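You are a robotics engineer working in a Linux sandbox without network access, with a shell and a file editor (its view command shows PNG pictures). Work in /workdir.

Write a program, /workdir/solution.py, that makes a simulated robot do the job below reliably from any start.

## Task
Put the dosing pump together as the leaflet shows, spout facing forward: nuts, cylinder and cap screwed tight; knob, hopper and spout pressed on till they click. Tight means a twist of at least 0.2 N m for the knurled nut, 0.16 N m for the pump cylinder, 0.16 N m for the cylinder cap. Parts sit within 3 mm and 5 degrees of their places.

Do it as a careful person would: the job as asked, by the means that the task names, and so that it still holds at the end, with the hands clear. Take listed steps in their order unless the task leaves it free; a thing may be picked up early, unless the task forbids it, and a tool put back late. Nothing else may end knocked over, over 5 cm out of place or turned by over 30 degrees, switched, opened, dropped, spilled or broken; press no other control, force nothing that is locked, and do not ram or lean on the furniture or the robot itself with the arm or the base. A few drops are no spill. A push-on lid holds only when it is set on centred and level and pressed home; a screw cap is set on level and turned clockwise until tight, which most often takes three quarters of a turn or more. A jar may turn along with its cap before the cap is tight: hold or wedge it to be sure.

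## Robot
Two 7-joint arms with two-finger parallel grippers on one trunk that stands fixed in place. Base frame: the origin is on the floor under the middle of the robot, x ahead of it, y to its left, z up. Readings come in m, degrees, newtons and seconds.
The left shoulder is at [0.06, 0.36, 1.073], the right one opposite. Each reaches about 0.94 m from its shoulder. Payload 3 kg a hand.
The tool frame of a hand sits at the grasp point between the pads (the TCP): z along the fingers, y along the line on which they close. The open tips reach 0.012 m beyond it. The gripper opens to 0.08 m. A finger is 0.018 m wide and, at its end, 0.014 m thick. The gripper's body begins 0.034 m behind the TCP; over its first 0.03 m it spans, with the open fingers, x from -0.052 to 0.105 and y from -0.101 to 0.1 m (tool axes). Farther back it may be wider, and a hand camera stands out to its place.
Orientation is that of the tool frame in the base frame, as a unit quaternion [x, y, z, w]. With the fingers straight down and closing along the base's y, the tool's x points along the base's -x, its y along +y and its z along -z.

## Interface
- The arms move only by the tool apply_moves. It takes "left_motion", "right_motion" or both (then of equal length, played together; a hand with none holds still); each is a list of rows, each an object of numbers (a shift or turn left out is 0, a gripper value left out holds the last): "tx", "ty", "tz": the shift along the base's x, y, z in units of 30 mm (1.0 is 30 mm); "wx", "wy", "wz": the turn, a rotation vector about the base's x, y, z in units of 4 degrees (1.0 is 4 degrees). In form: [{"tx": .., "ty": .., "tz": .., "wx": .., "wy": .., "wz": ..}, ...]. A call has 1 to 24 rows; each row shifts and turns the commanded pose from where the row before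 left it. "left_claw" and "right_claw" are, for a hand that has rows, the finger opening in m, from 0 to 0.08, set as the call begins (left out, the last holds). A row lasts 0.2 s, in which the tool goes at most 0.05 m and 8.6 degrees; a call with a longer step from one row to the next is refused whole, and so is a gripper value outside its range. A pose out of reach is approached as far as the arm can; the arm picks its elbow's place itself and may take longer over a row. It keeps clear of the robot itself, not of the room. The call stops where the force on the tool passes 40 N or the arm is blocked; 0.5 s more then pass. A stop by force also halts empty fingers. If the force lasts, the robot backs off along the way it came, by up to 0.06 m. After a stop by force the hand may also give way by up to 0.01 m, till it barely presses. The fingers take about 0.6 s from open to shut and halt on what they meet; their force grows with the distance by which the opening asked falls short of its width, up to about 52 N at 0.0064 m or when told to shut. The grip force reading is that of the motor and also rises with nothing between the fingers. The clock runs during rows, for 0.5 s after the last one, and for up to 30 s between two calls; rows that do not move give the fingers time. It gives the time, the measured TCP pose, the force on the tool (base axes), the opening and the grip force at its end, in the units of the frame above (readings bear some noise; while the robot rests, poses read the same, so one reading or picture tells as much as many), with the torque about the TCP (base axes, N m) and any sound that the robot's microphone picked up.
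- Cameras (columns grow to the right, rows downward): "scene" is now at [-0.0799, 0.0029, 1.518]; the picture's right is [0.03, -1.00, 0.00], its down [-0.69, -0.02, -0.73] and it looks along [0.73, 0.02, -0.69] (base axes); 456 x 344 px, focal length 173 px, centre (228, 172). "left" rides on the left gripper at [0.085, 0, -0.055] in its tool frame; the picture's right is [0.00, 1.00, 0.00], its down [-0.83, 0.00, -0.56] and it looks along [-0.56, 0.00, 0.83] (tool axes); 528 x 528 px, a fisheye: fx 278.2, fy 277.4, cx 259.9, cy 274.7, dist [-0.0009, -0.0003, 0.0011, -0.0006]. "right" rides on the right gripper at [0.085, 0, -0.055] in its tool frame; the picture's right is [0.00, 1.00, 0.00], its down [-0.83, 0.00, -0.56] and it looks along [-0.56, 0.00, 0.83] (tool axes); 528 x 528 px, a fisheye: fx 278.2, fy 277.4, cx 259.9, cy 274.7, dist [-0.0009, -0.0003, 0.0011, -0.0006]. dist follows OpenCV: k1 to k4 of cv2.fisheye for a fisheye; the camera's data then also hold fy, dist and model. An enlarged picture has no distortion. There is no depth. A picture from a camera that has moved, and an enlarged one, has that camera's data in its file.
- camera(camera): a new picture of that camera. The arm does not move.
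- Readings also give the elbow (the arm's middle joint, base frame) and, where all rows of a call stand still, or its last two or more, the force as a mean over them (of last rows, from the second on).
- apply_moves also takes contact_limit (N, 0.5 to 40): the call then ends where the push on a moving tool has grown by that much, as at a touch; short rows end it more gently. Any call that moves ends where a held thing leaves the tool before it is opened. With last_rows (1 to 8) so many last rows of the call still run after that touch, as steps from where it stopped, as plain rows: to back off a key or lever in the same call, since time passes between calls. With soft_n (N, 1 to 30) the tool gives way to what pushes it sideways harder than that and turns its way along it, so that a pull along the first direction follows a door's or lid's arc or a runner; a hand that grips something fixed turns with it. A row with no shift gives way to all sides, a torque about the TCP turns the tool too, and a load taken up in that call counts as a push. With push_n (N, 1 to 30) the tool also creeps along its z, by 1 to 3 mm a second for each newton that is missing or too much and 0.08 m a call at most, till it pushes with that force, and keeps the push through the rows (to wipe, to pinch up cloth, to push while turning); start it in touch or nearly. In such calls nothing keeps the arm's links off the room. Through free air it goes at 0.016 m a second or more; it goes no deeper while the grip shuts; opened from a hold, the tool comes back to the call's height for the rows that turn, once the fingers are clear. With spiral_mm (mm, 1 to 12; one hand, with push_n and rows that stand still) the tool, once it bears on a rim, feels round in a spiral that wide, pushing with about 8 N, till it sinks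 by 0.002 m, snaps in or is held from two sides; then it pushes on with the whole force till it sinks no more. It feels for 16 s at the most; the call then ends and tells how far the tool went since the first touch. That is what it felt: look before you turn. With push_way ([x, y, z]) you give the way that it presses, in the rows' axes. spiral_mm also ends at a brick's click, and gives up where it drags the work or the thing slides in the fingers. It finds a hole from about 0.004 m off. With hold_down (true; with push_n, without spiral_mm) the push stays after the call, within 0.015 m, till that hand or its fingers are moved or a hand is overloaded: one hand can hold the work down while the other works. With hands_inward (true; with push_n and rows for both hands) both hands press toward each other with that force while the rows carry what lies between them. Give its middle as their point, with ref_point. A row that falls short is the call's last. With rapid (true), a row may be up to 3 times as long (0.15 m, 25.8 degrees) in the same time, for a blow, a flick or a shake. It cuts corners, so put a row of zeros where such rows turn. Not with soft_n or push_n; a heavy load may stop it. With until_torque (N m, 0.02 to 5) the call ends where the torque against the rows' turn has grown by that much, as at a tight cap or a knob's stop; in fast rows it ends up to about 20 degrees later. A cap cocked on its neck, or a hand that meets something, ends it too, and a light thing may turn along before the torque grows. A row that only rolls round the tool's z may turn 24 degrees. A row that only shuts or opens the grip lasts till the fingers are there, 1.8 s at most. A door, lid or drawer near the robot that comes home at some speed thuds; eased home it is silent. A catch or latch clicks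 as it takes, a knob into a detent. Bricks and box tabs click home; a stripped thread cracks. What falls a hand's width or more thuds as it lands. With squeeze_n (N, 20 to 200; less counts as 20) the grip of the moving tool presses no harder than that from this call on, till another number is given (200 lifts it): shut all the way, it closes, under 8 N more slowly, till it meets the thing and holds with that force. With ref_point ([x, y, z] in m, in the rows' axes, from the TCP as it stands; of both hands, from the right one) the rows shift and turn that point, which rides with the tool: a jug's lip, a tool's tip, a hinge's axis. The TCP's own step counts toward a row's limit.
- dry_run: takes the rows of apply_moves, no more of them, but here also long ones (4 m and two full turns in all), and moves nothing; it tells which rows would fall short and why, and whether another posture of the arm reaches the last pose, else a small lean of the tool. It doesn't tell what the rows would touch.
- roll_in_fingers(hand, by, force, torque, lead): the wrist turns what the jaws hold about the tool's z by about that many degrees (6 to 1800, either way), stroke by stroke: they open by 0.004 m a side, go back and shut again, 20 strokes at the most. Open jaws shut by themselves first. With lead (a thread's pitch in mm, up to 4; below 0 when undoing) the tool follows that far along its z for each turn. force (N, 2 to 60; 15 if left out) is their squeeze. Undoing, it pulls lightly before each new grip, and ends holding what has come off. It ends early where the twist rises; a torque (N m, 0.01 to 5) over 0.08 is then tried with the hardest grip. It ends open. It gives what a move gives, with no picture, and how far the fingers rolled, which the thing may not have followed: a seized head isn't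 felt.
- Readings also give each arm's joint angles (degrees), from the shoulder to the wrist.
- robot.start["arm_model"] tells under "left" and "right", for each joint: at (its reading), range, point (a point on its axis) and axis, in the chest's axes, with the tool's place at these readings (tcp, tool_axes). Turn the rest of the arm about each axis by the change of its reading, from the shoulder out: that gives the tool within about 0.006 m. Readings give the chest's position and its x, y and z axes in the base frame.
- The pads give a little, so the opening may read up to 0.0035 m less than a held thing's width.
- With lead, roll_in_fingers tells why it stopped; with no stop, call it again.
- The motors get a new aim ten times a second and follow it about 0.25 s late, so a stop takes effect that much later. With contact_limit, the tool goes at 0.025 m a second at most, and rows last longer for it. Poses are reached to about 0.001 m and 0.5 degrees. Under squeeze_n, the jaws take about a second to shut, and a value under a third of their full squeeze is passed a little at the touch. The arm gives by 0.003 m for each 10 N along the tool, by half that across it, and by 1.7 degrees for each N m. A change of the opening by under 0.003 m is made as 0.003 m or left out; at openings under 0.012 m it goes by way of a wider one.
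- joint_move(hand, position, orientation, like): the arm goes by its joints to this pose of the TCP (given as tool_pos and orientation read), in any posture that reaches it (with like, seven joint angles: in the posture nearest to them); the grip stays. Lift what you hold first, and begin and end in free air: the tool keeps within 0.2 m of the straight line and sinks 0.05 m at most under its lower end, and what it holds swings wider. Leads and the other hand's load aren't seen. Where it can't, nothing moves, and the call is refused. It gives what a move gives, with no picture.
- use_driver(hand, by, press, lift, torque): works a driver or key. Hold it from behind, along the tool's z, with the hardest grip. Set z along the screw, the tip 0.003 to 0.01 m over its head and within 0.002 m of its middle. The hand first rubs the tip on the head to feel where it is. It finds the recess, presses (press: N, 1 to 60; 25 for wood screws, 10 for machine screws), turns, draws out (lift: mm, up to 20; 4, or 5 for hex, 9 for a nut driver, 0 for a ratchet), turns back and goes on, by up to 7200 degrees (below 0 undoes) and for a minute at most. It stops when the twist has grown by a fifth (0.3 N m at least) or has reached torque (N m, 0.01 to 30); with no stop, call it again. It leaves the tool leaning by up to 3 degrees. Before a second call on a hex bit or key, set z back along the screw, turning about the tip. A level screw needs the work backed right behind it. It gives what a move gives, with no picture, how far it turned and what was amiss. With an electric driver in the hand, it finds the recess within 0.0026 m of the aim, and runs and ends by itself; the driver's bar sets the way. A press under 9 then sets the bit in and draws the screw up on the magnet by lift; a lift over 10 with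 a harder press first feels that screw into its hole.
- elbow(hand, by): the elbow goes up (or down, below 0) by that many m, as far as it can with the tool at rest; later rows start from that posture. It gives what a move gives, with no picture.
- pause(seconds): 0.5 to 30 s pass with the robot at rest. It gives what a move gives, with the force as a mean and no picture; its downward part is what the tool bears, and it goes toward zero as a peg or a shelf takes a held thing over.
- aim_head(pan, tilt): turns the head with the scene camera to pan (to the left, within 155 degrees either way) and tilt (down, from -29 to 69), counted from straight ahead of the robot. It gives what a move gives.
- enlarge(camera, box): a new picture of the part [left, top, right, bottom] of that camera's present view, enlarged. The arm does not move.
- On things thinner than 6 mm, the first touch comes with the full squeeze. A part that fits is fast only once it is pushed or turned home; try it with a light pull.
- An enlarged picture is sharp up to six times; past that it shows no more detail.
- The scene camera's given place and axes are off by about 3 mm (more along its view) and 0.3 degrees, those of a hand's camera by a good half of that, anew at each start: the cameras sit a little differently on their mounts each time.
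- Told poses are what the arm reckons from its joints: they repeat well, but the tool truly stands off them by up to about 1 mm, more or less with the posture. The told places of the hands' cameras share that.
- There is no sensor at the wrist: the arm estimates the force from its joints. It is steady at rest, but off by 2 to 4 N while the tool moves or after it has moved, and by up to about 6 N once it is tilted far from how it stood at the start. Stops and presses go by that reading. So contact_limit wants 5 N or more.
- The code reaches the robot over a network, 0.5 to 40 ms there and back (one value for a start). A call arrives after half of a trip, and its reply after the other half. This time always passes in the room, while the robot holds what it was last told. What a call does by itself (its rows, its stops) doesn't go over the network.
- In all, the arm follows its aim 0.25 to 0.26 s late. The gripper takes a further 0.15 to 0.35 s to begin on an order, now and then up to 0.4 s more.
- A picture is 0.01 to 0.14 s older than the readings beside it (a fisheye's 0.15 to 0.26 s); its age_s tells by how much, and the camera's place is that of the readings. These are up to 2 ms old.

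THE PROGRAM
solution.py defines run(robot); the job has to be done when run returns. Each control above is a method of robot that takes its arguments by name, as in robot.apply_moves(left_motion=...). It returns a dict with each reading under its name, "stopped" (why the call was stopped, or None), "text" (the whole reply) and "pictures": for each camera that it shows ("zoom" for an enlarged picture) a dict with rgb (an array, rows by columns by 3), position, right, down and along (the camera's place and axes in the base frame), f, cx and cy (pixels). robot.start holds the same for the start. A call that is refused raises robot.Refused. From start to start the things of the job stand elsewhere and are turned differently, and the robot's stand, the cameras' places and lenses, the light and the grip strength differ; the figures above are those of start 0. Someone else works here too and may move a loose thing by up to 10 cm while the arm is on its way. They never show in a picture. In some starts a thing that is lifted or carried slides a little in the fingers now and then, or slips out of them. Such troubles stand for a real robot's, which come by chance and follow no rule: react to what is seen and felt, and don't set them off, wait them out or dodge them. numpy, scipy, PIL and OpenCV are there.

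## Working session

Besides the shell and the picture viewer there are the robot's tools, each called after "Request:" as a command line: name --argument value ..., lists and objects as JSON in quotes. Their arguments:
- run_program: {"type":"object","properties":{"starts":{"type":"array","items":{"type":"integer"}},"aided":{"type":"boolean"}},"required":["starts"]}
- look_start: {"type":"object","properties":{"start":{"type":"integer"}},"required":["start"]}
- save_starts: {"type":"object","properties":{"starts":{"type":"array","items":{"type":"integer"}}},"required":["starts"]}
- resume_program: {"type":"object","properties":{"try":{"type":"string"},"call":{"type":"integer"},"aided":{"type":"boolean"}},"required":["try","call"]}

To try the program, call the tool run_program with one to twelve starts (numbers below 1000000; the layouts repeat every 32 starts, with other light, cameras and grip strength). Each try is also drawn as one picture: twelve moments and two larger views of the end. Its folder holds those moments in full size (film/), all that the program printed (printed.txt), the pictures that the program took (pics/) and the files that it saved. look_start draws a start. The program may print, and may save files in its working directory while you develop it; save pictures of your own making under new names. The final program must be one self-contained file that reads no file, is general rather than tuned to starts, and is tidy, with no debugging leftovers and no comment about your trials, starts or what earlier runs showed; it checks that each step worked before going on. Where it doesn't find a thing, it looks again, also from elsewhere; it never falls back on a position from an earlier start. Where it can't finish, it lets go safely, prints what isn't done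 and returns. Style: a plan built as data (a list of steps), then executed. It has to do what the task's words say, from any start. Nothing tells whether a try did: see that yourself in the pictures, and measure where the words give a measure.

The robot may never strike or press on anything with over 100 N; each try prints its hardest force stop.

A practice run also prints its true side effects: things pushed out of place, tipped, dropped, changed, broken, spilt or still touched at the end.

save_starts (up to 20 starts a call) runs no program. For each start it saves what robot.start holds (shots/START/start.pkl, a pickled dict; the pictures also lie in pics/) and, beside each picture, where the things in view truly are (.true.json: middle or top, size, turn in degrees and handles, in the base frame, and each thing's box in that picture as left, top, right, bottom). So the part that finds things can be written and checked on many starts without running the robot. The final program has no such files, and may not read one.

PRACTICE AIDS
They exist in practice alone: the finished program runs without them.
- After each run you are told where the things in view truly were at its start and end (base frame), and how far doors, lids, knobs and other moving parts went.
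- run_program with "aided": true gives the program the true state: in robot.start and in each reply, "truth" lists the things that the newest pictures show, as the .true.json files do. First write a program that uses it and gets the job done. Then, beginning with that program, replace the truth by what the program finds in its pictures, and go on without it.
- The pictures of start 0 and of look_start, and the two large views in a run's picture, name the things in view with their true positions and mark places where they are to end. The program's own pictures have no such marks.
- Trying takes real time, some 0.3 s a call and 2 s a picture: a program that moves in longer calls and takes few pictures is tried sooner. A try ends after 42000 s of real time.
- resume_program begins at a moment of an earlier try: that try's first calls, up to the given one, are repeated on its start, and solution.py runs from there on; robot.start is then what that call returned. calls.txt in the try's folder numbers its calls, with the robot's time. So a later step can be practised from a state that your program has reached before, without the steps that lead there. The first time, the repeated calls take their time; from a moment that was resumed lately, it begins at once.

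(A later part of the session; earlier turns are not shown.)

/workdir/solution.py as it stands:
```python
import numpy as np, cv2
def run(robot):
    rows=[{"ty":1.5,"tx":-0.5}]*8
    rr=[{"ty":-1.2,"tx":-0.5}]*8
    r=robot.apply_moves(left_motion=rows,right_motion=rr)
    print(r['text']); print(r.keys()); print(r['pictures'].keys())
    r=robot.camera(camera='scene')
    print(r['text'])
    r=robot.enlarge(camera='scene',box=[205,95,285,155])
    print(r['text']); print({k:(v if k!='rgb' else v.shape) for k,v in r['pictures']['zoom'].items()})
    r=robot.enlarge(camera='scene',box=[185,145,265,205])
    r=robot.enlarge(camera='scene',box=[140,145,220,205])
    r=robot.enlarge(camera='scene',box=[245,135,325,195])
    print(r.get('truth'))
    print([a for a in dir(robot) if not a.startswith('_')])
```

View /workdir/runs/003_start0/film.png

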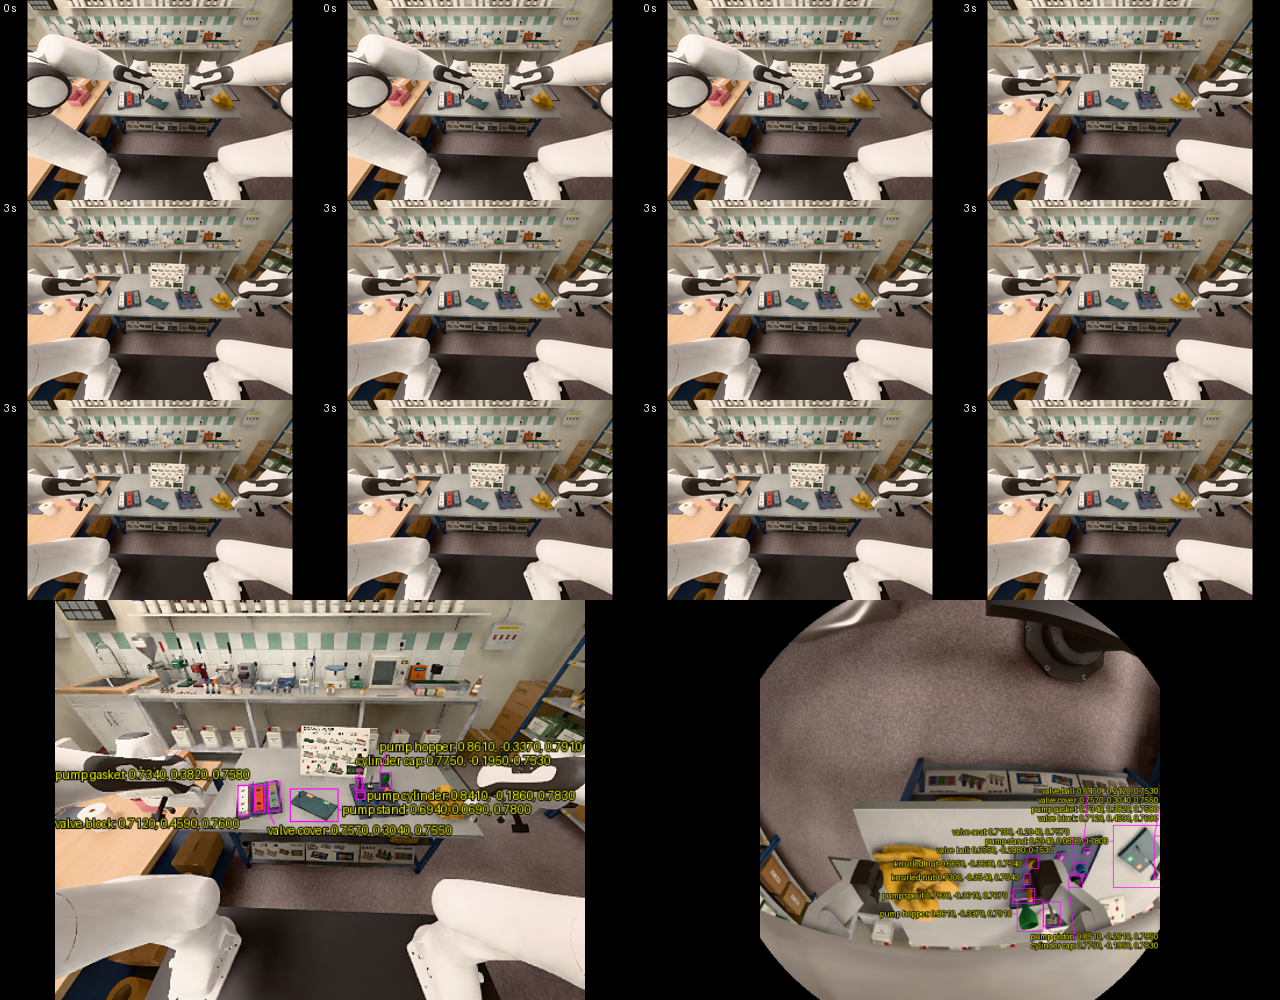

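```bash
cd /workdir; mkdir -p tools; cat > tools/mont.py <<'E'
import sys, cv2, numpy as np
# mont.py out cols scale files...
out=sys.argv[1]; cols=int(sys.argv[2]); sc=float(sys.argv[3]); fs=sys.argv[4:]
ims=[cv2.resize(cv2.imread(f),None,fx=sc,fy=sc,interpolation=cv2.INTER_CUBIC if sc>1 else cv2.INTER_AREA) for f in fs]
h=max(i.shape[0] for i in ims); w=max(i.shape[1] for i in ims)
rows=(len(ims)+cols-1)//cols
M=np.zeros((rows*h,cols*w,3),np.uint8)
for k,i in enumerate(ims):
    cv2.putText(i,fs[k].split('/')[-1][:-4],(3,12),0,0.45,(0,255,255),1)
    M[k//cols*h:k//cols*h+i.shape[0],k%cols*w:k%cols*w+i.shape[1]]=i
cv2.imwrite(out,M)
E
python3 tools/mont.py /tmp/m.png 2 2 runs/003_start0/pics/00[3-6]_zoom.png
```

```text
(no output)
```

View /tmp/m.png

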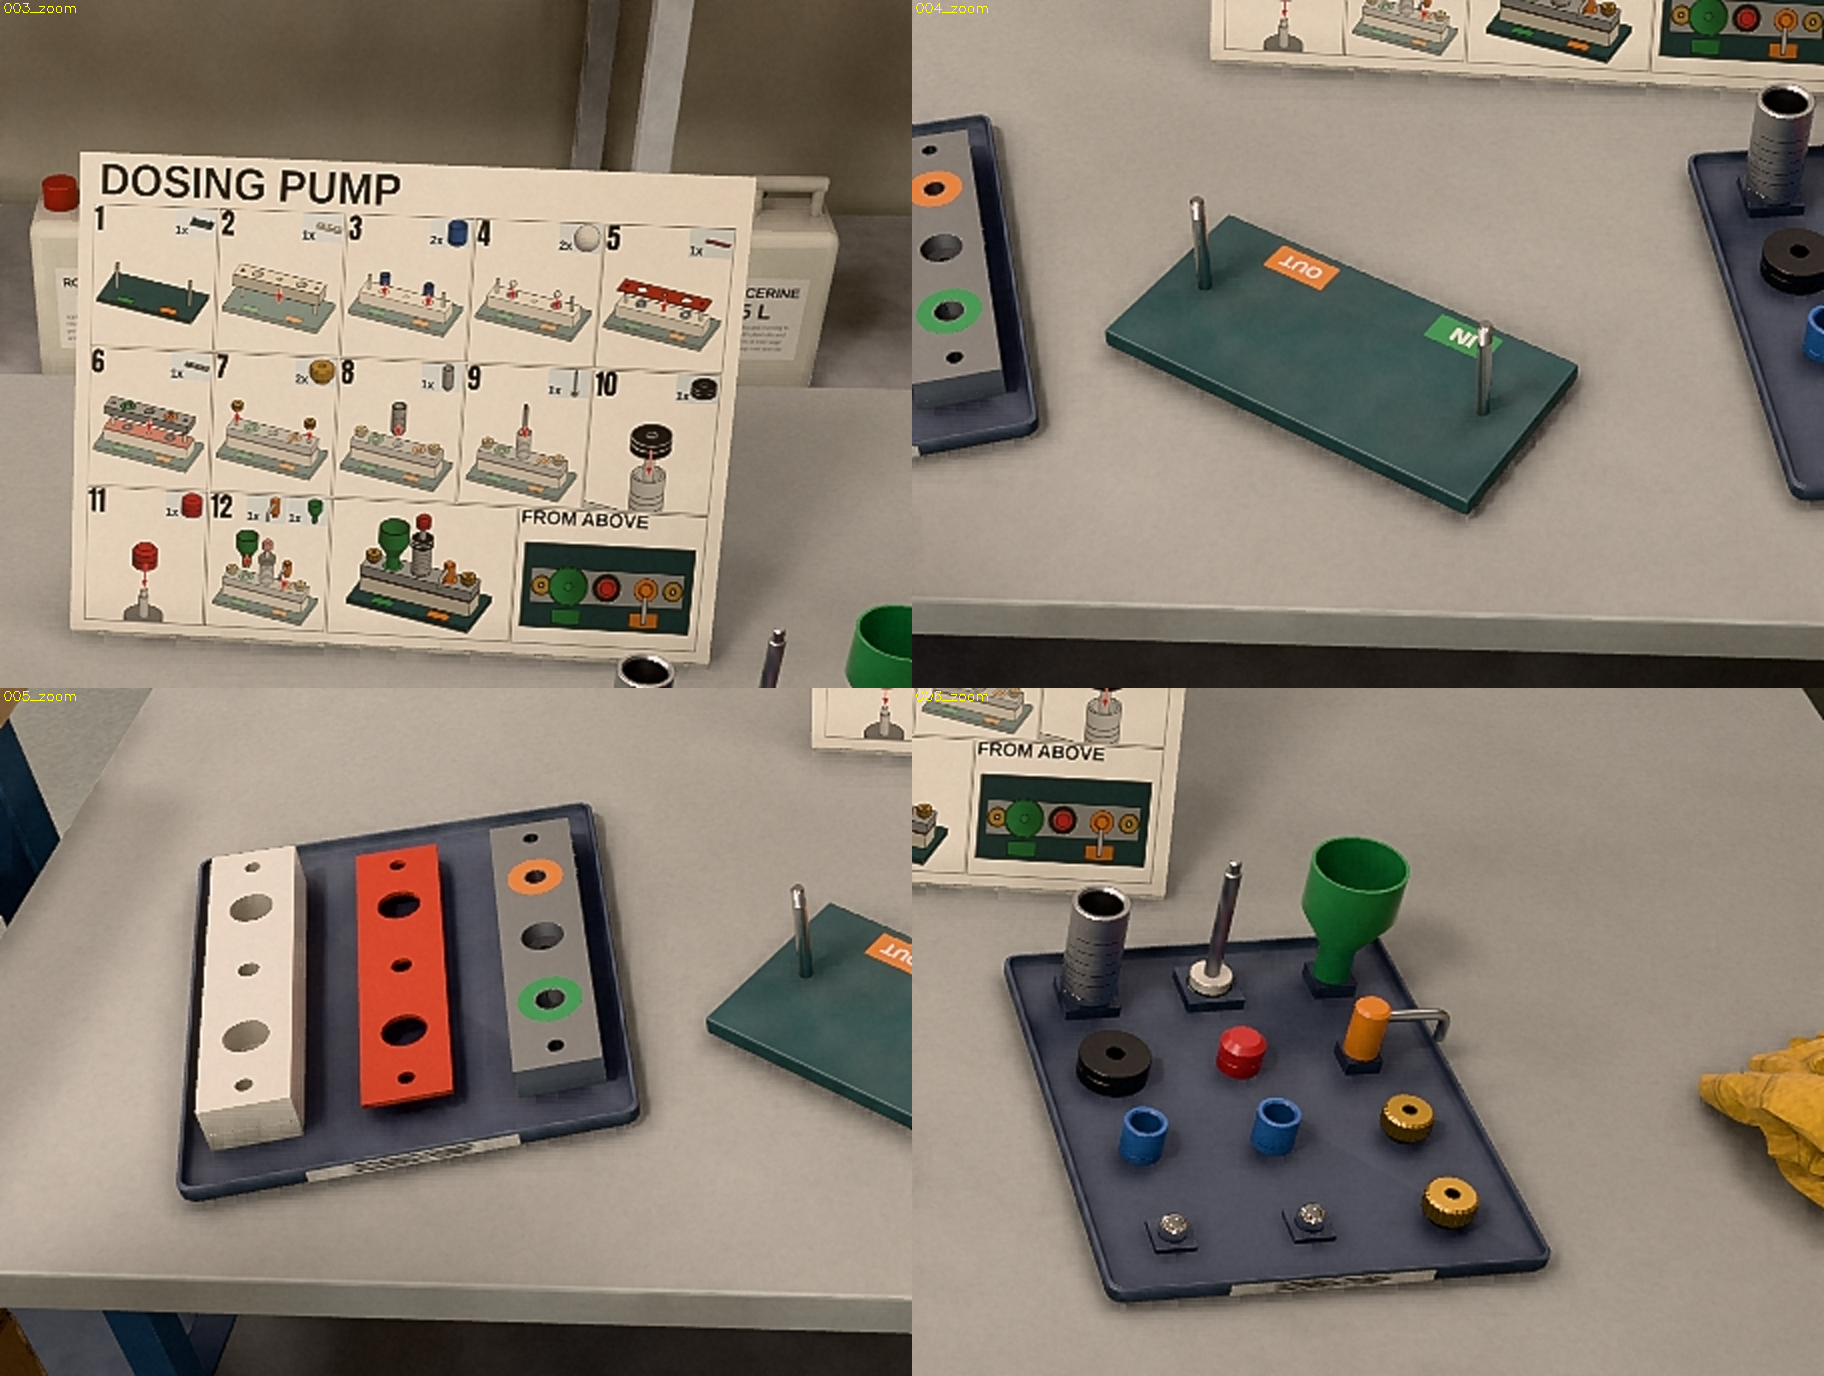

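```bash
cd /workdir
cat > tools/kin.py <<'E'
import pickle, json, numpy as np
from scipy.spatial.transform import Rotation as Rot
def things(i):
    T={}
    for c in ['scene','left','right']:
        for t in json.load(open(f'/workdir/shots/{i}/pics/000_{c}.true.json'))['things']:
            T[(t['name'],tuple(t['centre']))]=t
    return list(T.values())
if __name__=='__main__':
  for i in range(32):
    T=things(i)
    L=np.array([.06,.36]);R=np.array([.06,-.36])
    st=[t for t in T if t['name']=='pump stand'][0]
    c=np.array(st['centre'][:2]); u=np.array([np.cos(np.radians(st['yaw'])),np.sin(np.radians(st['yaw']))])
    d=lambda p,S:np.linalg.norm(np.array(p[:2])-S)
    s=f"{i:2d} standL {d(c,L):.2f} ({d(c+.09*u,L):.2f},{d(c-.09*u,L):.2f}) R {d(c,R):.2f} ({d(c+.09*u,R):.2f},{d(c-.09*u,R):.2f}) |"
    for n,S in [('valve block',L),('pump cylinder',R),('pump piston',R),('pump hopper',R),('cylinder cap',R),('piston knob',R),('pump spout',R)]:
        t=[t for t in T if t['name']==n][0]
        s+=f" {n.split()[1]} {d(t['centre'],S):.2f}"
    cap=[t for t in T if t['name']=='cylinder cap'][0]; a=np.radians(cap['yaw']+90)
    M=np.array([[np.cos(a),np.sin(a)],[-np.sin(a),np.cos(a)]])
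    print(s, ''.join(t['name'].split()[1][:2]+str(np.round(M@(np.array(t['centre'][:2])-cap['centre'][:2])/[.066,.076]).astype(int).tolist()).replace(' ','') for t in T[4:]), T[-1]['yaw']-cap['yaw'])
E
python3 tools/kin.py
```

```text
 0 standL 0.70 (0.71,0.70) R 0.77 (0.85,0.69) | block 0.66 cylinder 0.80 piston 0.80 hopper 0.80 cap 0.73 knob 0.73 spout 0.73 se[-1,0]ba[-2,0]se[-1,-1]ba[-2,-1]pi[1,-1]nu[-2,-2]nu[-1,-2]cy[1,0]ca[0,0]kn[0,-1]ho[1,-2]sp[0,-2] 90.0
 1 standL 0.79 (0.78,0.80) R 0.82 (0.89,0.75) | block 0.75 cylinder 0.86 piston 0.84 hopper 0.84 cap 0.79 knob 0.78 spout 0.77 se[-1,0]ba[-2,0]se[-1,-1]ba[-2,-1]pi[1,-1]nu[-2,-2]nu[-1,-2]cy[1,0]ca[0,0]kn[0,-1]ho[1,-2]sp[0,-2] 90.0
 2 standL 0.74 (0.67,0.81) R 0.79 (0.70,0.87) | block 0.64 cylinder 0.81 piston 0.80 hopper 0.79 cap 0.74 knob 0.73 spout 0.72 se[-1,0]ba[-2,0]se[-1,-1]ba[-2,-1]pi[1,-1]nu[-2,-2]nu[-1,-2]cy[1,0]ca[0,0]kn[0,-1]ho[1,-2]sp[0,-2] 90.0
 3 standL 0.71 (0.79,0.64) R 0.82 (0.90,0.73) | block 0.72 cylinder 0.82 piston 0.81 hopper 0.80 cap 0.76 knob 0.74 spout 0.73 se[-1,0]ba[-2,0]se[-1,-1]ba[-2,-1]pi[1,-1]nu[-2,-2]nu[-1,-2]cy[1,0]ca[0,0]kn[0,-1]ho[1,-2]sp[0,-2] 90.0
 4 standL 0.80 (0.76,0.84) R 0.90 (0.93,0.87) | block 0.70 cylinder 0.83 piston 0.82 hopper 0.81 cap 0.77 knob 0.75 spout 0.73 se[-1,0]ba[-2,0]se[-1,-1]ba[-2,-1]pi[1,-1]nu[-2,-2]nu[-1,-2]cy[1,0]ca[0,0]kn[0,-1]ho[1,-2]sp[0,-2] 90.0
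 5 standL 0.82 (0.78,0.87) R 0.84 (0.88,0.81) | block 0.67 cylinder 0.80 piston 0.78 hopper 0.76 cap 0.74 knob 0.72 spout 0.69 se[-1,0]ba[-2,0]se[-1,-1]ba[-2,-1]pi[1,-1]nu[-2,-2]nu[-1,-2]cy[1,0]ca[0,0]kn[0,-1]ho[1,-2]sp[0,-2] 90.0
 6 standL 0.75 (0.66,0.84) R 0.89 (0.83,0.96) | block 0.67 cylinder 0.79 piston 0.77 hopper 0.76 cap 0.72 knob 0.70 spout 0.69 se[-1,0]ba[-2,0]se[-1,-1]ba[-2,-1]pi[1,-1]nu[-2,-2]nu[-1,-2]cy[1,0]ca[0,0]kn[0,-1]ho[1,-2]sp[0,-2] 90.0
 7 standL 0.71 (0.80,0.63) R 0.80 (0.86,0.75) | block 0.65 cylinder 0.80 piston 0.78 hopper 0.77 cap 0.74 knob 0.72 spout 0.70 se[-1,0]ba[-2,0]se[-1,-1]ba[-2,-1]pi[1,-1]nu[-2,-2]nu[-1,-2]cy[1,0]ca[0,0]kn[0,-1]ho[1,-2]sp[0,-2] 90.0
 8 standL 0.77 (0.77,0.77) R 0.89 (0.96,0.82) | block 0.77 cylinder 0.86 piston 0.84 hopper 0.83 cap 0.80 knob 0.78 spout 0.75 se[-1,0]ba[-2,0]se[-1,-1]ba[-2,-1]pi[1,-1]nu[-2,-2]nu[-1,-2]cy[1,0]ca[0,0]kn[0,-1]ho[1,-2]sp[0,-2] 90.0
 9 standL 0.78 (0.87,0.70) R 0.81 (0.88,0.73) | block 0.63 cylinder 0.79 piston 0.78 hopper 0.79 cap 0.72 knob 0.72 spout 0.72 se[-1,0]ba[-2,0]se[-1,-1]ba[-2,-1]pi[1,-1]nu[-2,-2]nu[-1,-2]cy[1,0]ca[0,0]kn[0,-1]ho[1,-2]sp[0,-2] 90.0
10 standL 0.82 (0.81,0.85) R 0.83 (0.88,0.77) | block 0.71 cylinder 0.80 piston 0.78 hopper 0.77 cap 0.74 knob 0.72 spout 0.70 se[-1,0]ba[-2,0]se[-1,-1]ba[-2,-1]pi[1,-1]nu[-2,-2]nu[-1,-2]cy[1,0]ca[0,0]kn[0,-1]ho[1,-2]sp[0,-2] 90.0
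11 standL 0.67 (0.76,0.58) R 0.81 (0.87,0.76) | block 0.70 cylinder 0.81 piston 0.78 hopper 0.76 cap 0.76 knob 0.72 spout 0.68 se[-1,0]ba[-2,0]se[-1,-1]ba[-2,-1]pi[1,-1]nu[-2,-2]nu[-1,-2]cy[1,0]ca[0,0]kn[0,-1]ho[1,-2]sp[0,-2] 90.0
12 standL 0.72 (0.74,0.71) R 0.85 (0.94,0.77) | block 0.68 cylinder 0.81 piston 0.79 hopper 0.78 cap 0.75 knob 0.73 spout 0.70 se[-1,0]ba[-2,0]se[-1,-1]ba[-2,-1]pi[1,-1]nu[-2,-2]nu[-1,-2]cy[1,0]ca[0,0]kn[0,-1]ho[1,-2]sp[0,-2] 90.0
13 standL 0.74 (0.83,0.65) R 0.75 (0.81,0.70) | block 0.73 cylinder 0.85 piston 0.82 hopper 0.80 cap 0.79 knob 0.76 spout 0.72 se[-1,0]ba[-2,0]se[-1,-1]ba[-2,-1]pi[1,-1]nu[-2,-2]nu[-1,-2]cy[1,0]ca[0,0]kn[0,-1]ho[1,-2]sp[0,-2] 90.0
14 standL 0.73 (0.65,0.82) R 0.88 (0.80,0.96) | block 0.70 cylinder 0.80 piston 0.80 hopper 0.80 cap 0.74 knob 0.73 spout 0.73 se[-1,0]ba[-2,0]se[-1,-1]ba[-2,-1]pi[1,-1]nu[-2,-2]nu[-1,-2]cy[1,0]ca[0,0]kn[0,-1]ho[1,-2]sp[0,-2] 90.0
15 standL 0.72 (0.63,0.81) R 0.79 (0.75,0.84) | block 0.71 cylinder 0.80 piston 0.78 hopper 0.77 cap 0.73 knob 0.72 spout 0.70 se[-1,0]ba[-2,0]se[-1,-1]ba[-2,-1]pi[1,-1]nu[-2,-2]nu[-1,-2]cy[1,0]ca[0,0]kn[0,-1]ho[1,-2]sp[0,-2] 90.0
16 standL 0.81 (0.87,0.75) R 0.83 (0.92,0.74) | block 0.73 cylinder 0.83 piston 0.83 hopper 0.84 cap 0.76 knob 0.77 spout 0.78 se[-1,0]ba[-2,0]se[-1,-1]ba[-2,-1]pi[1,-1]nu[-2,-2]nu[-1,-2]cy[1,0]ca[0,0]kn[0,-1]ho[1,-2]sp[0,-2] 90.0
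17 standL 0.71 (0.80,0.62) R 0.72 (0.78,0.68) | block 0.70 cylinder 0.76 piston 0.75 hopper 0.75 cap 0.70 knob 0.69 spout 0.68 se[-1,0]ba[-2,0]se[-1,-1]ba[-2,-1]pi[1,-1]nu[-2,-2]nu[-1,-2]cy[1,0]ca[0,0]kn[0,-1]ho[1,-2]sp[0,-2] 90.0
18 standL 0.73 (0.81,0.66) R 0.83 (0.91,0.74) | block 0.69 cylinder 0.80 piston 0.79 hopper 0.80 cap 0.73 knob 0.73 spout 0.73 se[-1,0]ba[-2,0]se[-1,-1]ba[-2,-1]pi[1,-1]nu[-2,-2]nu[-1,-2]cy[1,0]ca[0,0]kn[0,-1]ho[1,-2]sp[0,-2] 90.0
19 standL 0.73 (0.64,0.81) R 0.81 (0.79,0.84) | block 0.64 cylinder 0.82 piston 0.79 hopper 0.77 cap 0.76 knob 0.73 spout 0.70 se[-1,0]ba[-2,0]se[-1,-1]ba[-2,-1]pi[1,-1]nu[-2,-2]nu[-1,-2]cy[1,0]ca[0,0]kn[0,-1]ho[1,-2]sp[0,-2] 90.0
20 standL 0.75 (0.82,0.69) R 0.86 (0.95,0.77) | block 0.71 cylinder 0.83 piston 0.80 hopper 0.78 cap 0.77 knob 0.74 spout 0.71 se[-1,0]ba[-2,0]se[-1,-1]ba[-2,-1]pi[1,-1]nu[-2,-2]nu[-1,-2]cy[1,0]ca[0,0]kn[0,-1]ho[1,-2]sp[0,-2] 90.0
21 standL 0.70 (0.62,0.79) R 0.85 (0.84,0.88) | block 0.70 cylinder 0.84 piston 0.80 hopper 0.76 cap 0.78 knob 0.74 spout 0.69 se[-1,0]ba[-2,0]se[-1,-1]ba[-2,-1]pi[1,-1]nu[-2,-2]nu[-1,-2]cy[1,0]ca[0,0]kn[0,-1]ho[1,-2]sp[0,-2] 90.0
22 standL 0.81 (0.72,0.90) R 0.78 (0.72,0.85) | block 0.68 cylinder 0.78 piston 0.78 hopper 0.78 cap 0.72 knob 0.71 spout 0.70 se[-1,0]ba[-2,0]se[-1,-1]ba[-2,-1]pi[1,-1]nu[-2,-2]nu[-1,-2]cy[1,0]ca[0,0]kn[0,-1]ho[1,-2]sp[0,-2] 90.0
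23 standL 0.74 (0.75,0.73) R 0.87 (0.81,0.94) | block 0.78 cylinder 0.86 piston 0.84 hopper 0.82 cap 0.80 knob 0.77 spout 0.75 se[-1,0]ba[-2,0]se[-1,-1]ba[-2,-1]pi[1,-1]nu[-2,-2]nu[-1,-2]cy[1,0]ca[0,0]kn[0,-1]ho[1,-2]sp[0,-2] 90.0
24 standL 0.71 (0.80,0.63) R 0.81 (0.83,0.79) | block 0.66 cylinder 0.81 piston 0.78 hopper 0.75 cap 0.75 knob 0.72 spout 0.68 se[-1,0]ba[-2,0]se[-1,-1]ba[-2,-1]pi[1,-1]nu[-2,-2]nu[-1,-2]cy[1,0]ca[0,0]kn[0,-1]ho[1,-2]sp[0,-2] 90.0
25 standL 0.74 (0.69,0.80) R 0.85 (0.76,0.94) | block 0.76 cylinder 0.86 piston 0.84 hopper 0.82 cap 0.80 knob 0.78 spout 0.75 se[-1,0]ba[-2,0]se[-1,-1]ba[-2,-1]pi[1,-1]nu[-2,-2]nu[-1,-2]cy[1,0]ca[0,0]kn[0,-1]ho[1,-2]sp[0,-2] 90.0
26 standL 0.76 (0.70,0.84) R 0.82 (0.83,0.82) | block 0.70 cylinder 0.87 piston 0.84 hopper 0.82 cap 0.81 knob 0.78 spout 0.75 se[-1,0]ba[-2,0]se[-1,-1]ba[-2,-1]pi[1,-1]nu[-2,-2]nu[-1,-2]cy[1,0]ca[0,0]kn[0,-1]ho[1,-2]sp[0,-2] 90.0
27 standL 0.72 (0.68,0.78) R 0.80 (0.71,0.89) | block 0.66 cylinder 0.82 piston 0.79 hopper 0.76 cap 0.76 knob 0.73 spout 0.69 se[-1,0]ba[-2,0]se[-1,-1]ba[-2,-1]pi[1,-1]nu[-2,-2]nu[-1,-2]cy[1,0]ca[0,0]kn[0,-1]ho[1,-2]sp[0,-2] 90.0
28 standL 0.80 (0.88,0.73) R 0.91 (0.92,0.90) | block 0.79 cylinder 0.84 piston 0.82 hopper 0.80 cap 0.78 knob 0.75 spout 0.73 se[-1,0]ba[-2,0]se[-1,-1]ba[-2,-1]pi[1,-1]nu[-2,-2]nu[-1,-2]cy[1,0]ca[0,0]kn[0,-1]ho[1,-2]sp[0,-2] 90.0
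29 standL 0.75 (0.83,0.66) R 0.74 (0.77,0.72) | block 0.67 cylinder 0.80 piston 0.78 hopper 0.76 cap 0.74 knob 0.71 spout 0.69 se[-1,0]ba[-2,0]se[-1,-1]ba[-2,-1]pi[1,-1]nu[-2,-2]nu[-1,-2]cy[1,0]ca[0,0]kn[0,-1]ho[1,-2]sp[0,-2] 90.0
30 standL 0.77 (0.85,0.70) R 0.90 (0.99,0.82) | block 0.76 cylinder 0.86 piston 0.85 hopper 0.84 cap 0.80 knob 0.78 spout 0.76 se[-1,0]ba[-2,0]se[-1,-1]ba[-2,-1]pi[1,-1]nu[-2,-2]nu[-1,-2]cy[1,0]ca[0,0]kn[0,-1]ho[1,-2]sp[0,-2] 90.0
31 standL 0.73 (0.68,0.79) R 0.82 (0.73,0.91) | block 0.77 cylinder 0.87 piston 0.84 hopper 0.82 cap 0.81 knob 0.78 spout 0.74 se[-1,0]ba[-2,0]se[-1,-1]ba[-2,-1]pi[1,-1]nu[-2,-2]nu[-1,-2]cy[1,0]ca[0,0]kn[0,-1]ho[1,-2]sp[0,-2] 90.0
```

```bash
cd /workdir; mkdir -p dev; cat > dev/base.py <<'E'
import numpy as np, cv2
from scipy.spatial.transform import Rotation as Rot
DOWN=np.array([[-1.,0,0],[0,1,0],[0,0,-1]])
def rz(a): return Rot.from_euler('z',a,degrees=True).as_matrix()
def ry(a): return Rot.from_euler('y',a,degrees=True).as_matrix()
def rx(a): return Rot.from_euler('x',a,degrees=True).as_matrix()
class Bot:
    def __init__(s,robot):
        s.r=robot; s.last=robot.start; s.n=0
    def call(s,name,**k):
        r=getattr(s.r,name)(**k); s.n+=1
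        if 'left_tool_pos' in r: s.last=r
        return r
    def pos(s,h): return np.array(s.last[h+'_tool_pos'])
    def rot(s,h): return Rot.from_quat(s.last[h+'_orientation']).as_matrix()
    def rows(s,h,p=None,R=None,step=0.03,turn=7):
        d=np.zeros(3) if p is None else np.array(p)-s.pos(h)
        w=np.zeros(3) if R is None else np.degrees(Rot.from_matrix(R@s.rot(h).T).as_rotvec())
        n=max(1,int(np.ceil(max(np.linalg.norm(d)/step,np.linalg.norm(w)/turn))))
        return [dict(zip(['tx','ty','tz','wx','wy','wz'],map(float,np.r_[d/.03,w/4]/n)))]*n
    def go(s,h,p=None,R=None,claw=None,step=0.03,turn=7,still=0,say=True,**k):
        rows=s.rows(h,p,R,step,turn)+[{}]*still
        if claw is not None: k[h+'_claw']=claw
        for i in range(0,len(rows),24):
            r=s.call('apply_moves',**{h+'_motion':rows[i:i+24]},**k)
            if r['stopped']: break
        if say: s.say(h,r)
        return r
    def say(s,h,r):
        extra=[l for l in r['text'].split('\n') if not l.startswith(('t:','left_','right_','left joints','right joints','chest','head'))]
        R=s.rot(h)
        print(s.n,h,'t',r['t'],'p',r[h+'_tool_pos'],'z',R[:,2].round(3),'F',r[h+'_force'],'T',r[h+'_wrist_torque'],'w',r[h+'_width'],r[h+'_finger_force'],'q',r[h+'_joint angles'],r['stopped'],extra)
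    def truth(s,name,r=None):
        return [t for t in (r or s.last)['truth'] if t['name']==name]
E
cat > tools/mk.sh <<'E'
#!/bin/bash
# mk.sh files... -> solution.py
cat "$@" > /workdir/solution.py
E
chmod +x tools/mk.sh
cat > dev/e1.py <<'E'
def run(robot):
    import os; print(os.getcwd(), os.path.exists('/workdir/dev/base.py'))
    b=Bot(robot)
    b.go('left',[.5,.5,1.05])
    for x in [.84,.86,.88,.92]:
        r=robot.dry_run(right_motion=b.rows('right',[x,-.36,.8],step=4)); print(x,r['text'],[k for k in r])
    # leaflet close-up
    b.go('right',[.6,-.1,1.05],rz(90)@DOWN)
    b.go('right',[.6,-.1,1.05],rz(0)@DOWN)
    b.go('right',[.82,-.07,1.0],ry(-25)@DOWN)
    b.call('camera',camera='right')
    for box in ([130,130,390,390],[130,130,260,260],[260,130,390,260],[130,260,260,390],[260,260,390,390]):
        b.call('enlarge',camera='right',box=box)
    # gripper views
    b.go('right',[.62,-.15,1.0],DOWN)
    b.go('left',[.62,.18,1.08],rz(-90)@ry(-56)@DOWN)
    for yaw,w in ((0,.08),(90,.08),(90,.02),(0,.02),(-90,.02)):
        b.go('right',[.62,-.15,1.0],rz(yaw)@DOWN,claw=w,still=3)
        b.call('enlarge',camera='left',box=[150,180,370,400])
E
tools/mk.sh dev/base.py dev/e1.py
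```

```text
(no output)
```

Request:
run_program --starts '[0]' --aided true

```text
start 0: the program ran to its end; ended at 32 s after 26 calls; force stops 0; side effects: none; picture: runs/004_start0/film.png
truly, at the start (base frame, m): pump stand middle [0.694, 0.069, 0.78], turned 60.0 degrees; valve block middle [0.712, 0.459, 0.76], turned 16.0 degrees; pump gasket middle [0.734, 0.382, 0.758], turned 16.0 degrees; valve cover middle [0.757, 0.304, 0.755], turned 16.0 degrees; valve seat middle [0.71, -0.204, 0.757], turned -82.0 degrees; valve ball middle [0.645, -0.212, 0.753], turned -82.0 degrees; valve seat middle [0.72, -0.279, 0.757], turned -82.0 degrees; valve ball middle [0.655, -0.288, 0.753], turned -82.0 degrees; pump piston middle [0.851, -0.261, 0.795], turned -82.0 degrees; knurled nut middle [0.665, -0.363, 0.754], turned -82.0 degrees; knurled nut middle [0.73, -0.354, 0.754], turned -82.0 degrees; pump cylinder middle [0.841, -0.186, 0.783], turned -82.0 degrees; cylinder cap middle [0.775, -0.195, 0.753], turned -82.0 degrees; piston knob middle [0.785, -0.27, 0.756], turned -82.0 degrees; pump hopper middle [0.861, -0.337, 0.791], turned -82.0 degrees; pump spout middle [0.793, -0.361, 0.767], turned 8.0 degrees
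truly, at the end (base frame, m): pump stand middle [0.694, 0.069, 0.78], turned 60.0 degrees; valve block middle [0.712, 0.459, 0.76], turned 16.0 degrees; pump gasket middle [0.734, 0.382, 0.758], turned 16.0 degrees; valve cover middle [0.757, 0.304, 0.755], turned 16.0 degrees; valve seat middle [0.71, -0.204, 0.757], turned -82.0 degrees; valve ball middle [0.645, -0.212, 0.753], turned -82.0 degrees; valve seat middle [0.72, -0.279, 0.757], turned -82.0 degrees; valve ball middle [0.655, -0.288, 0.753], turned -82.0 degrees; pump piston middle [0.851, -0.261, 0.795], turned -82.0 degrees; knurled nut middle [0.665, -0.363, 0.754], turned -82.0 degrees; knurled nut middle [0.73, -0.354, 0.754], turned -82.0 degrees; pump cylinder middle [0.841, -0.186, 0.783], turned -82.0 degrees; cylinder cap middle [0.775, -0.195, 0.753], turned -82.0 degrees; piston knob middle [0.785, -0.27, 0.756], turned -82.0 degrees; pump hopper middle [0.861, -0.337, 0.791], turned -82.0 degrees; pump spout middle [0.793, -0.361, 0.767], turned 8.0 degrees
0 q [1.8, -14.1, -18.8, 136.6, -5.2, 56.9, -13.7] None []
0.84 every row is in reach ['stopped', 'text', 'every row is in reach', 'truth', 'pictures']
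0.86 every row is in reach ['stopped', 'text', 'every row is in reach', 'truth', 'pictures']
0.88 right hand would fall short: row 1 (row 1: the arm is stretched; short by 0.018 m and 0.0 degrees; no clear posture reaches the last pose from here; it does with the tool turned by [0.0, -30.0, 0.0] degrees about the base axes) ['stopped', 'text', 'right hand would fall short', 'truth', 'pictures']
0.92 right hand would fall short: row 1 (row 1: the arm is stretched; short by 0.062 m and 0.0 degrees; no clear posture reaches the last pose from here) ['stopped', 'text', 'right hand would fall short', 'truth', 'pictures']
2 right t 6.4 p [0.6, -0.0993, 1.0497] z [-0.001 -0.007 -1.   ] F [0.0, 1.0, 0.3] T [0.04, -0.31, 0.16] w 0.08 0.1 q [14.4, 10.3, 12.1, 108.8, -2.8, 61.5, -62.4] None []
3 right t 9.6 p [0.6, -0.1007, 1.0497] z [ 0.004  0.002 -1.   ] F [-0.9, 1.0, -0.2] T [0.01, -0.16, -0.12] w 0.08 0.0 q [19.9, 9.7, 6.1, 109.4, -1.2, 60.7, 26.6] None []
4 right t 11.8 p [0.8194, -0.0705, 0.9999] z [ 0.425 -0.003 -0.905] F [-1.4, 1.6, -0.5] T [0.0, -0.07, -0.14] w 0.08 0.0 q [22.1, 41.5, 0.0, 75.3, -14.5, 40.7, 31.0] None []
11 right t 14.1 p [0.6209, -0.1497, 0.9998] z [ 0.002  0.004 -1.   ] F [-0.1, 1.4, -1.1] T [0.03, -0.19, 0.06] w 0.08 0.1 q [15.2, 12.8, 5.6, 112.9, -1.4, 54.3, 21.7] None []
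12 left t 17.8 p [0.6197, 0.1786, 1.0807] z [-0.003 -0.83  -0.558] F [1.7, -0.4, 2.6] T [0.44, 0.35, 0.0] w 0.08 0.0 q [28.3, 7.4, -25.6, 117.2, 65.0, 71.4, -118.9] None []
13 right t 19.1 p [0.6197, -0.1495, 1.0003] z [-0.     0.002 -1.   ] F [-0.7, 0.8, 2.4] T [-0.11, -0.32, 0.01] w 0.08 0.1 q [15.3, 12.7, 5.6, 112.9, -1.4, 54.5, 21.3] None []
15 right t 22.9 p [0.6199, -0.1495, 0.9999] z [ 0.004 -0.001 -1.   ] F [-0.8, 2.5, -1.2] T [-0.2, -0.39, -0.18] w 0.08 0.1 q [7.3, 13.0, 14.1, 113.0, -4.1, 54.4, -66.5] None []
17 right t 24.8 p [0.62, -0.1504, 0.9998] z [ 0.004 -0.001 -1.   ] F [0.2, 1.9, -0.3] T [-0.17, -0.27, -0.27] w 0.0197 0.0 q [7.2, 13.0, 14.0, 113.0, -4.0, 54.3, -66.6] None []
19 right t 28.5 p [0.6199, -0.1502, 0.9997] z [ 0.  0. -1.] F [0.7, 0.4, 0.0] T [0.06, 0.03, -0.03] w 0.0197 0.0 q [15.0, 12.7, 5.9, 113.0, -1.6, 54.4, 21.4] None []
21 right t 32.3 p [0.6199, -0.1504, 0.9999] z [ 0.  0. -1.] F [-1.0, 0.7, -0.3] T [0.0, -0.26, -0.3] w 0.0197 0.0 q [22.6, 12.6, -2.2, 113.0, 0.6, 54.4, 110.1] None []
```

```bash
cd /workdir; head -1 runs/004_start0/printed.txt; ls runs/004_start0/pics/*.png | xargs -n1 basename | tr '\n' ' '; python3 tools/mont.py /tmp/m.png 3 1.2 runs/004_start0/pics/00[5-9]_*.png runs/004_start0/pics/010_*.png;  python3 tools/mont.py /tmp/m2.png 3 1.1 runs/004_start0/pics/01[1-9]_*.png runs/004_start0/pics/02*.png
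```

```text
/workdir/runs/004_start0 True
000_left.png 000_right.png 000_scene.png 011_right.png 012_zoom.png 013_zoom.png 014_zoom.png 015_zoom.png 016_zoom.png 021_zoom.png 024_zoom.png 026_zoom.png 029_zoom.png 031_zoom.png [ WARN:0@0.009] global loadsave.cpp:275 findDecoder imread_('runs/004_start0/pics/00[5-9]_*.png'): can't open/read file: check file path/integrity
Traceback (most recent call last):
  File "/workdir/tools/mont.py", line 4, in <module>
    ims=[cv2.resize(cv2.imread(f),None,fx=sc,fy=sc,interpolation=cv2.INTER_CUBIC if sc>1 else cv2.INTER_AREA) for f in fs]
         ~~~~~~~~~~^^^^^^^^^^^^^^^^^^^^^^^^^^^^^^^^^^^^^^^^^^^^^^^^^^^^^^^^^^^^^^^^^^^^^^^^^^^^^^^^^^^^^^^^^^
cv2.error: OpenCV(4.12.0) /io/opencv/modules/imgproc/src/resize.cpp:4208: error: (-215:Assertion failed) !ssize.empty() in function 'resize'
```

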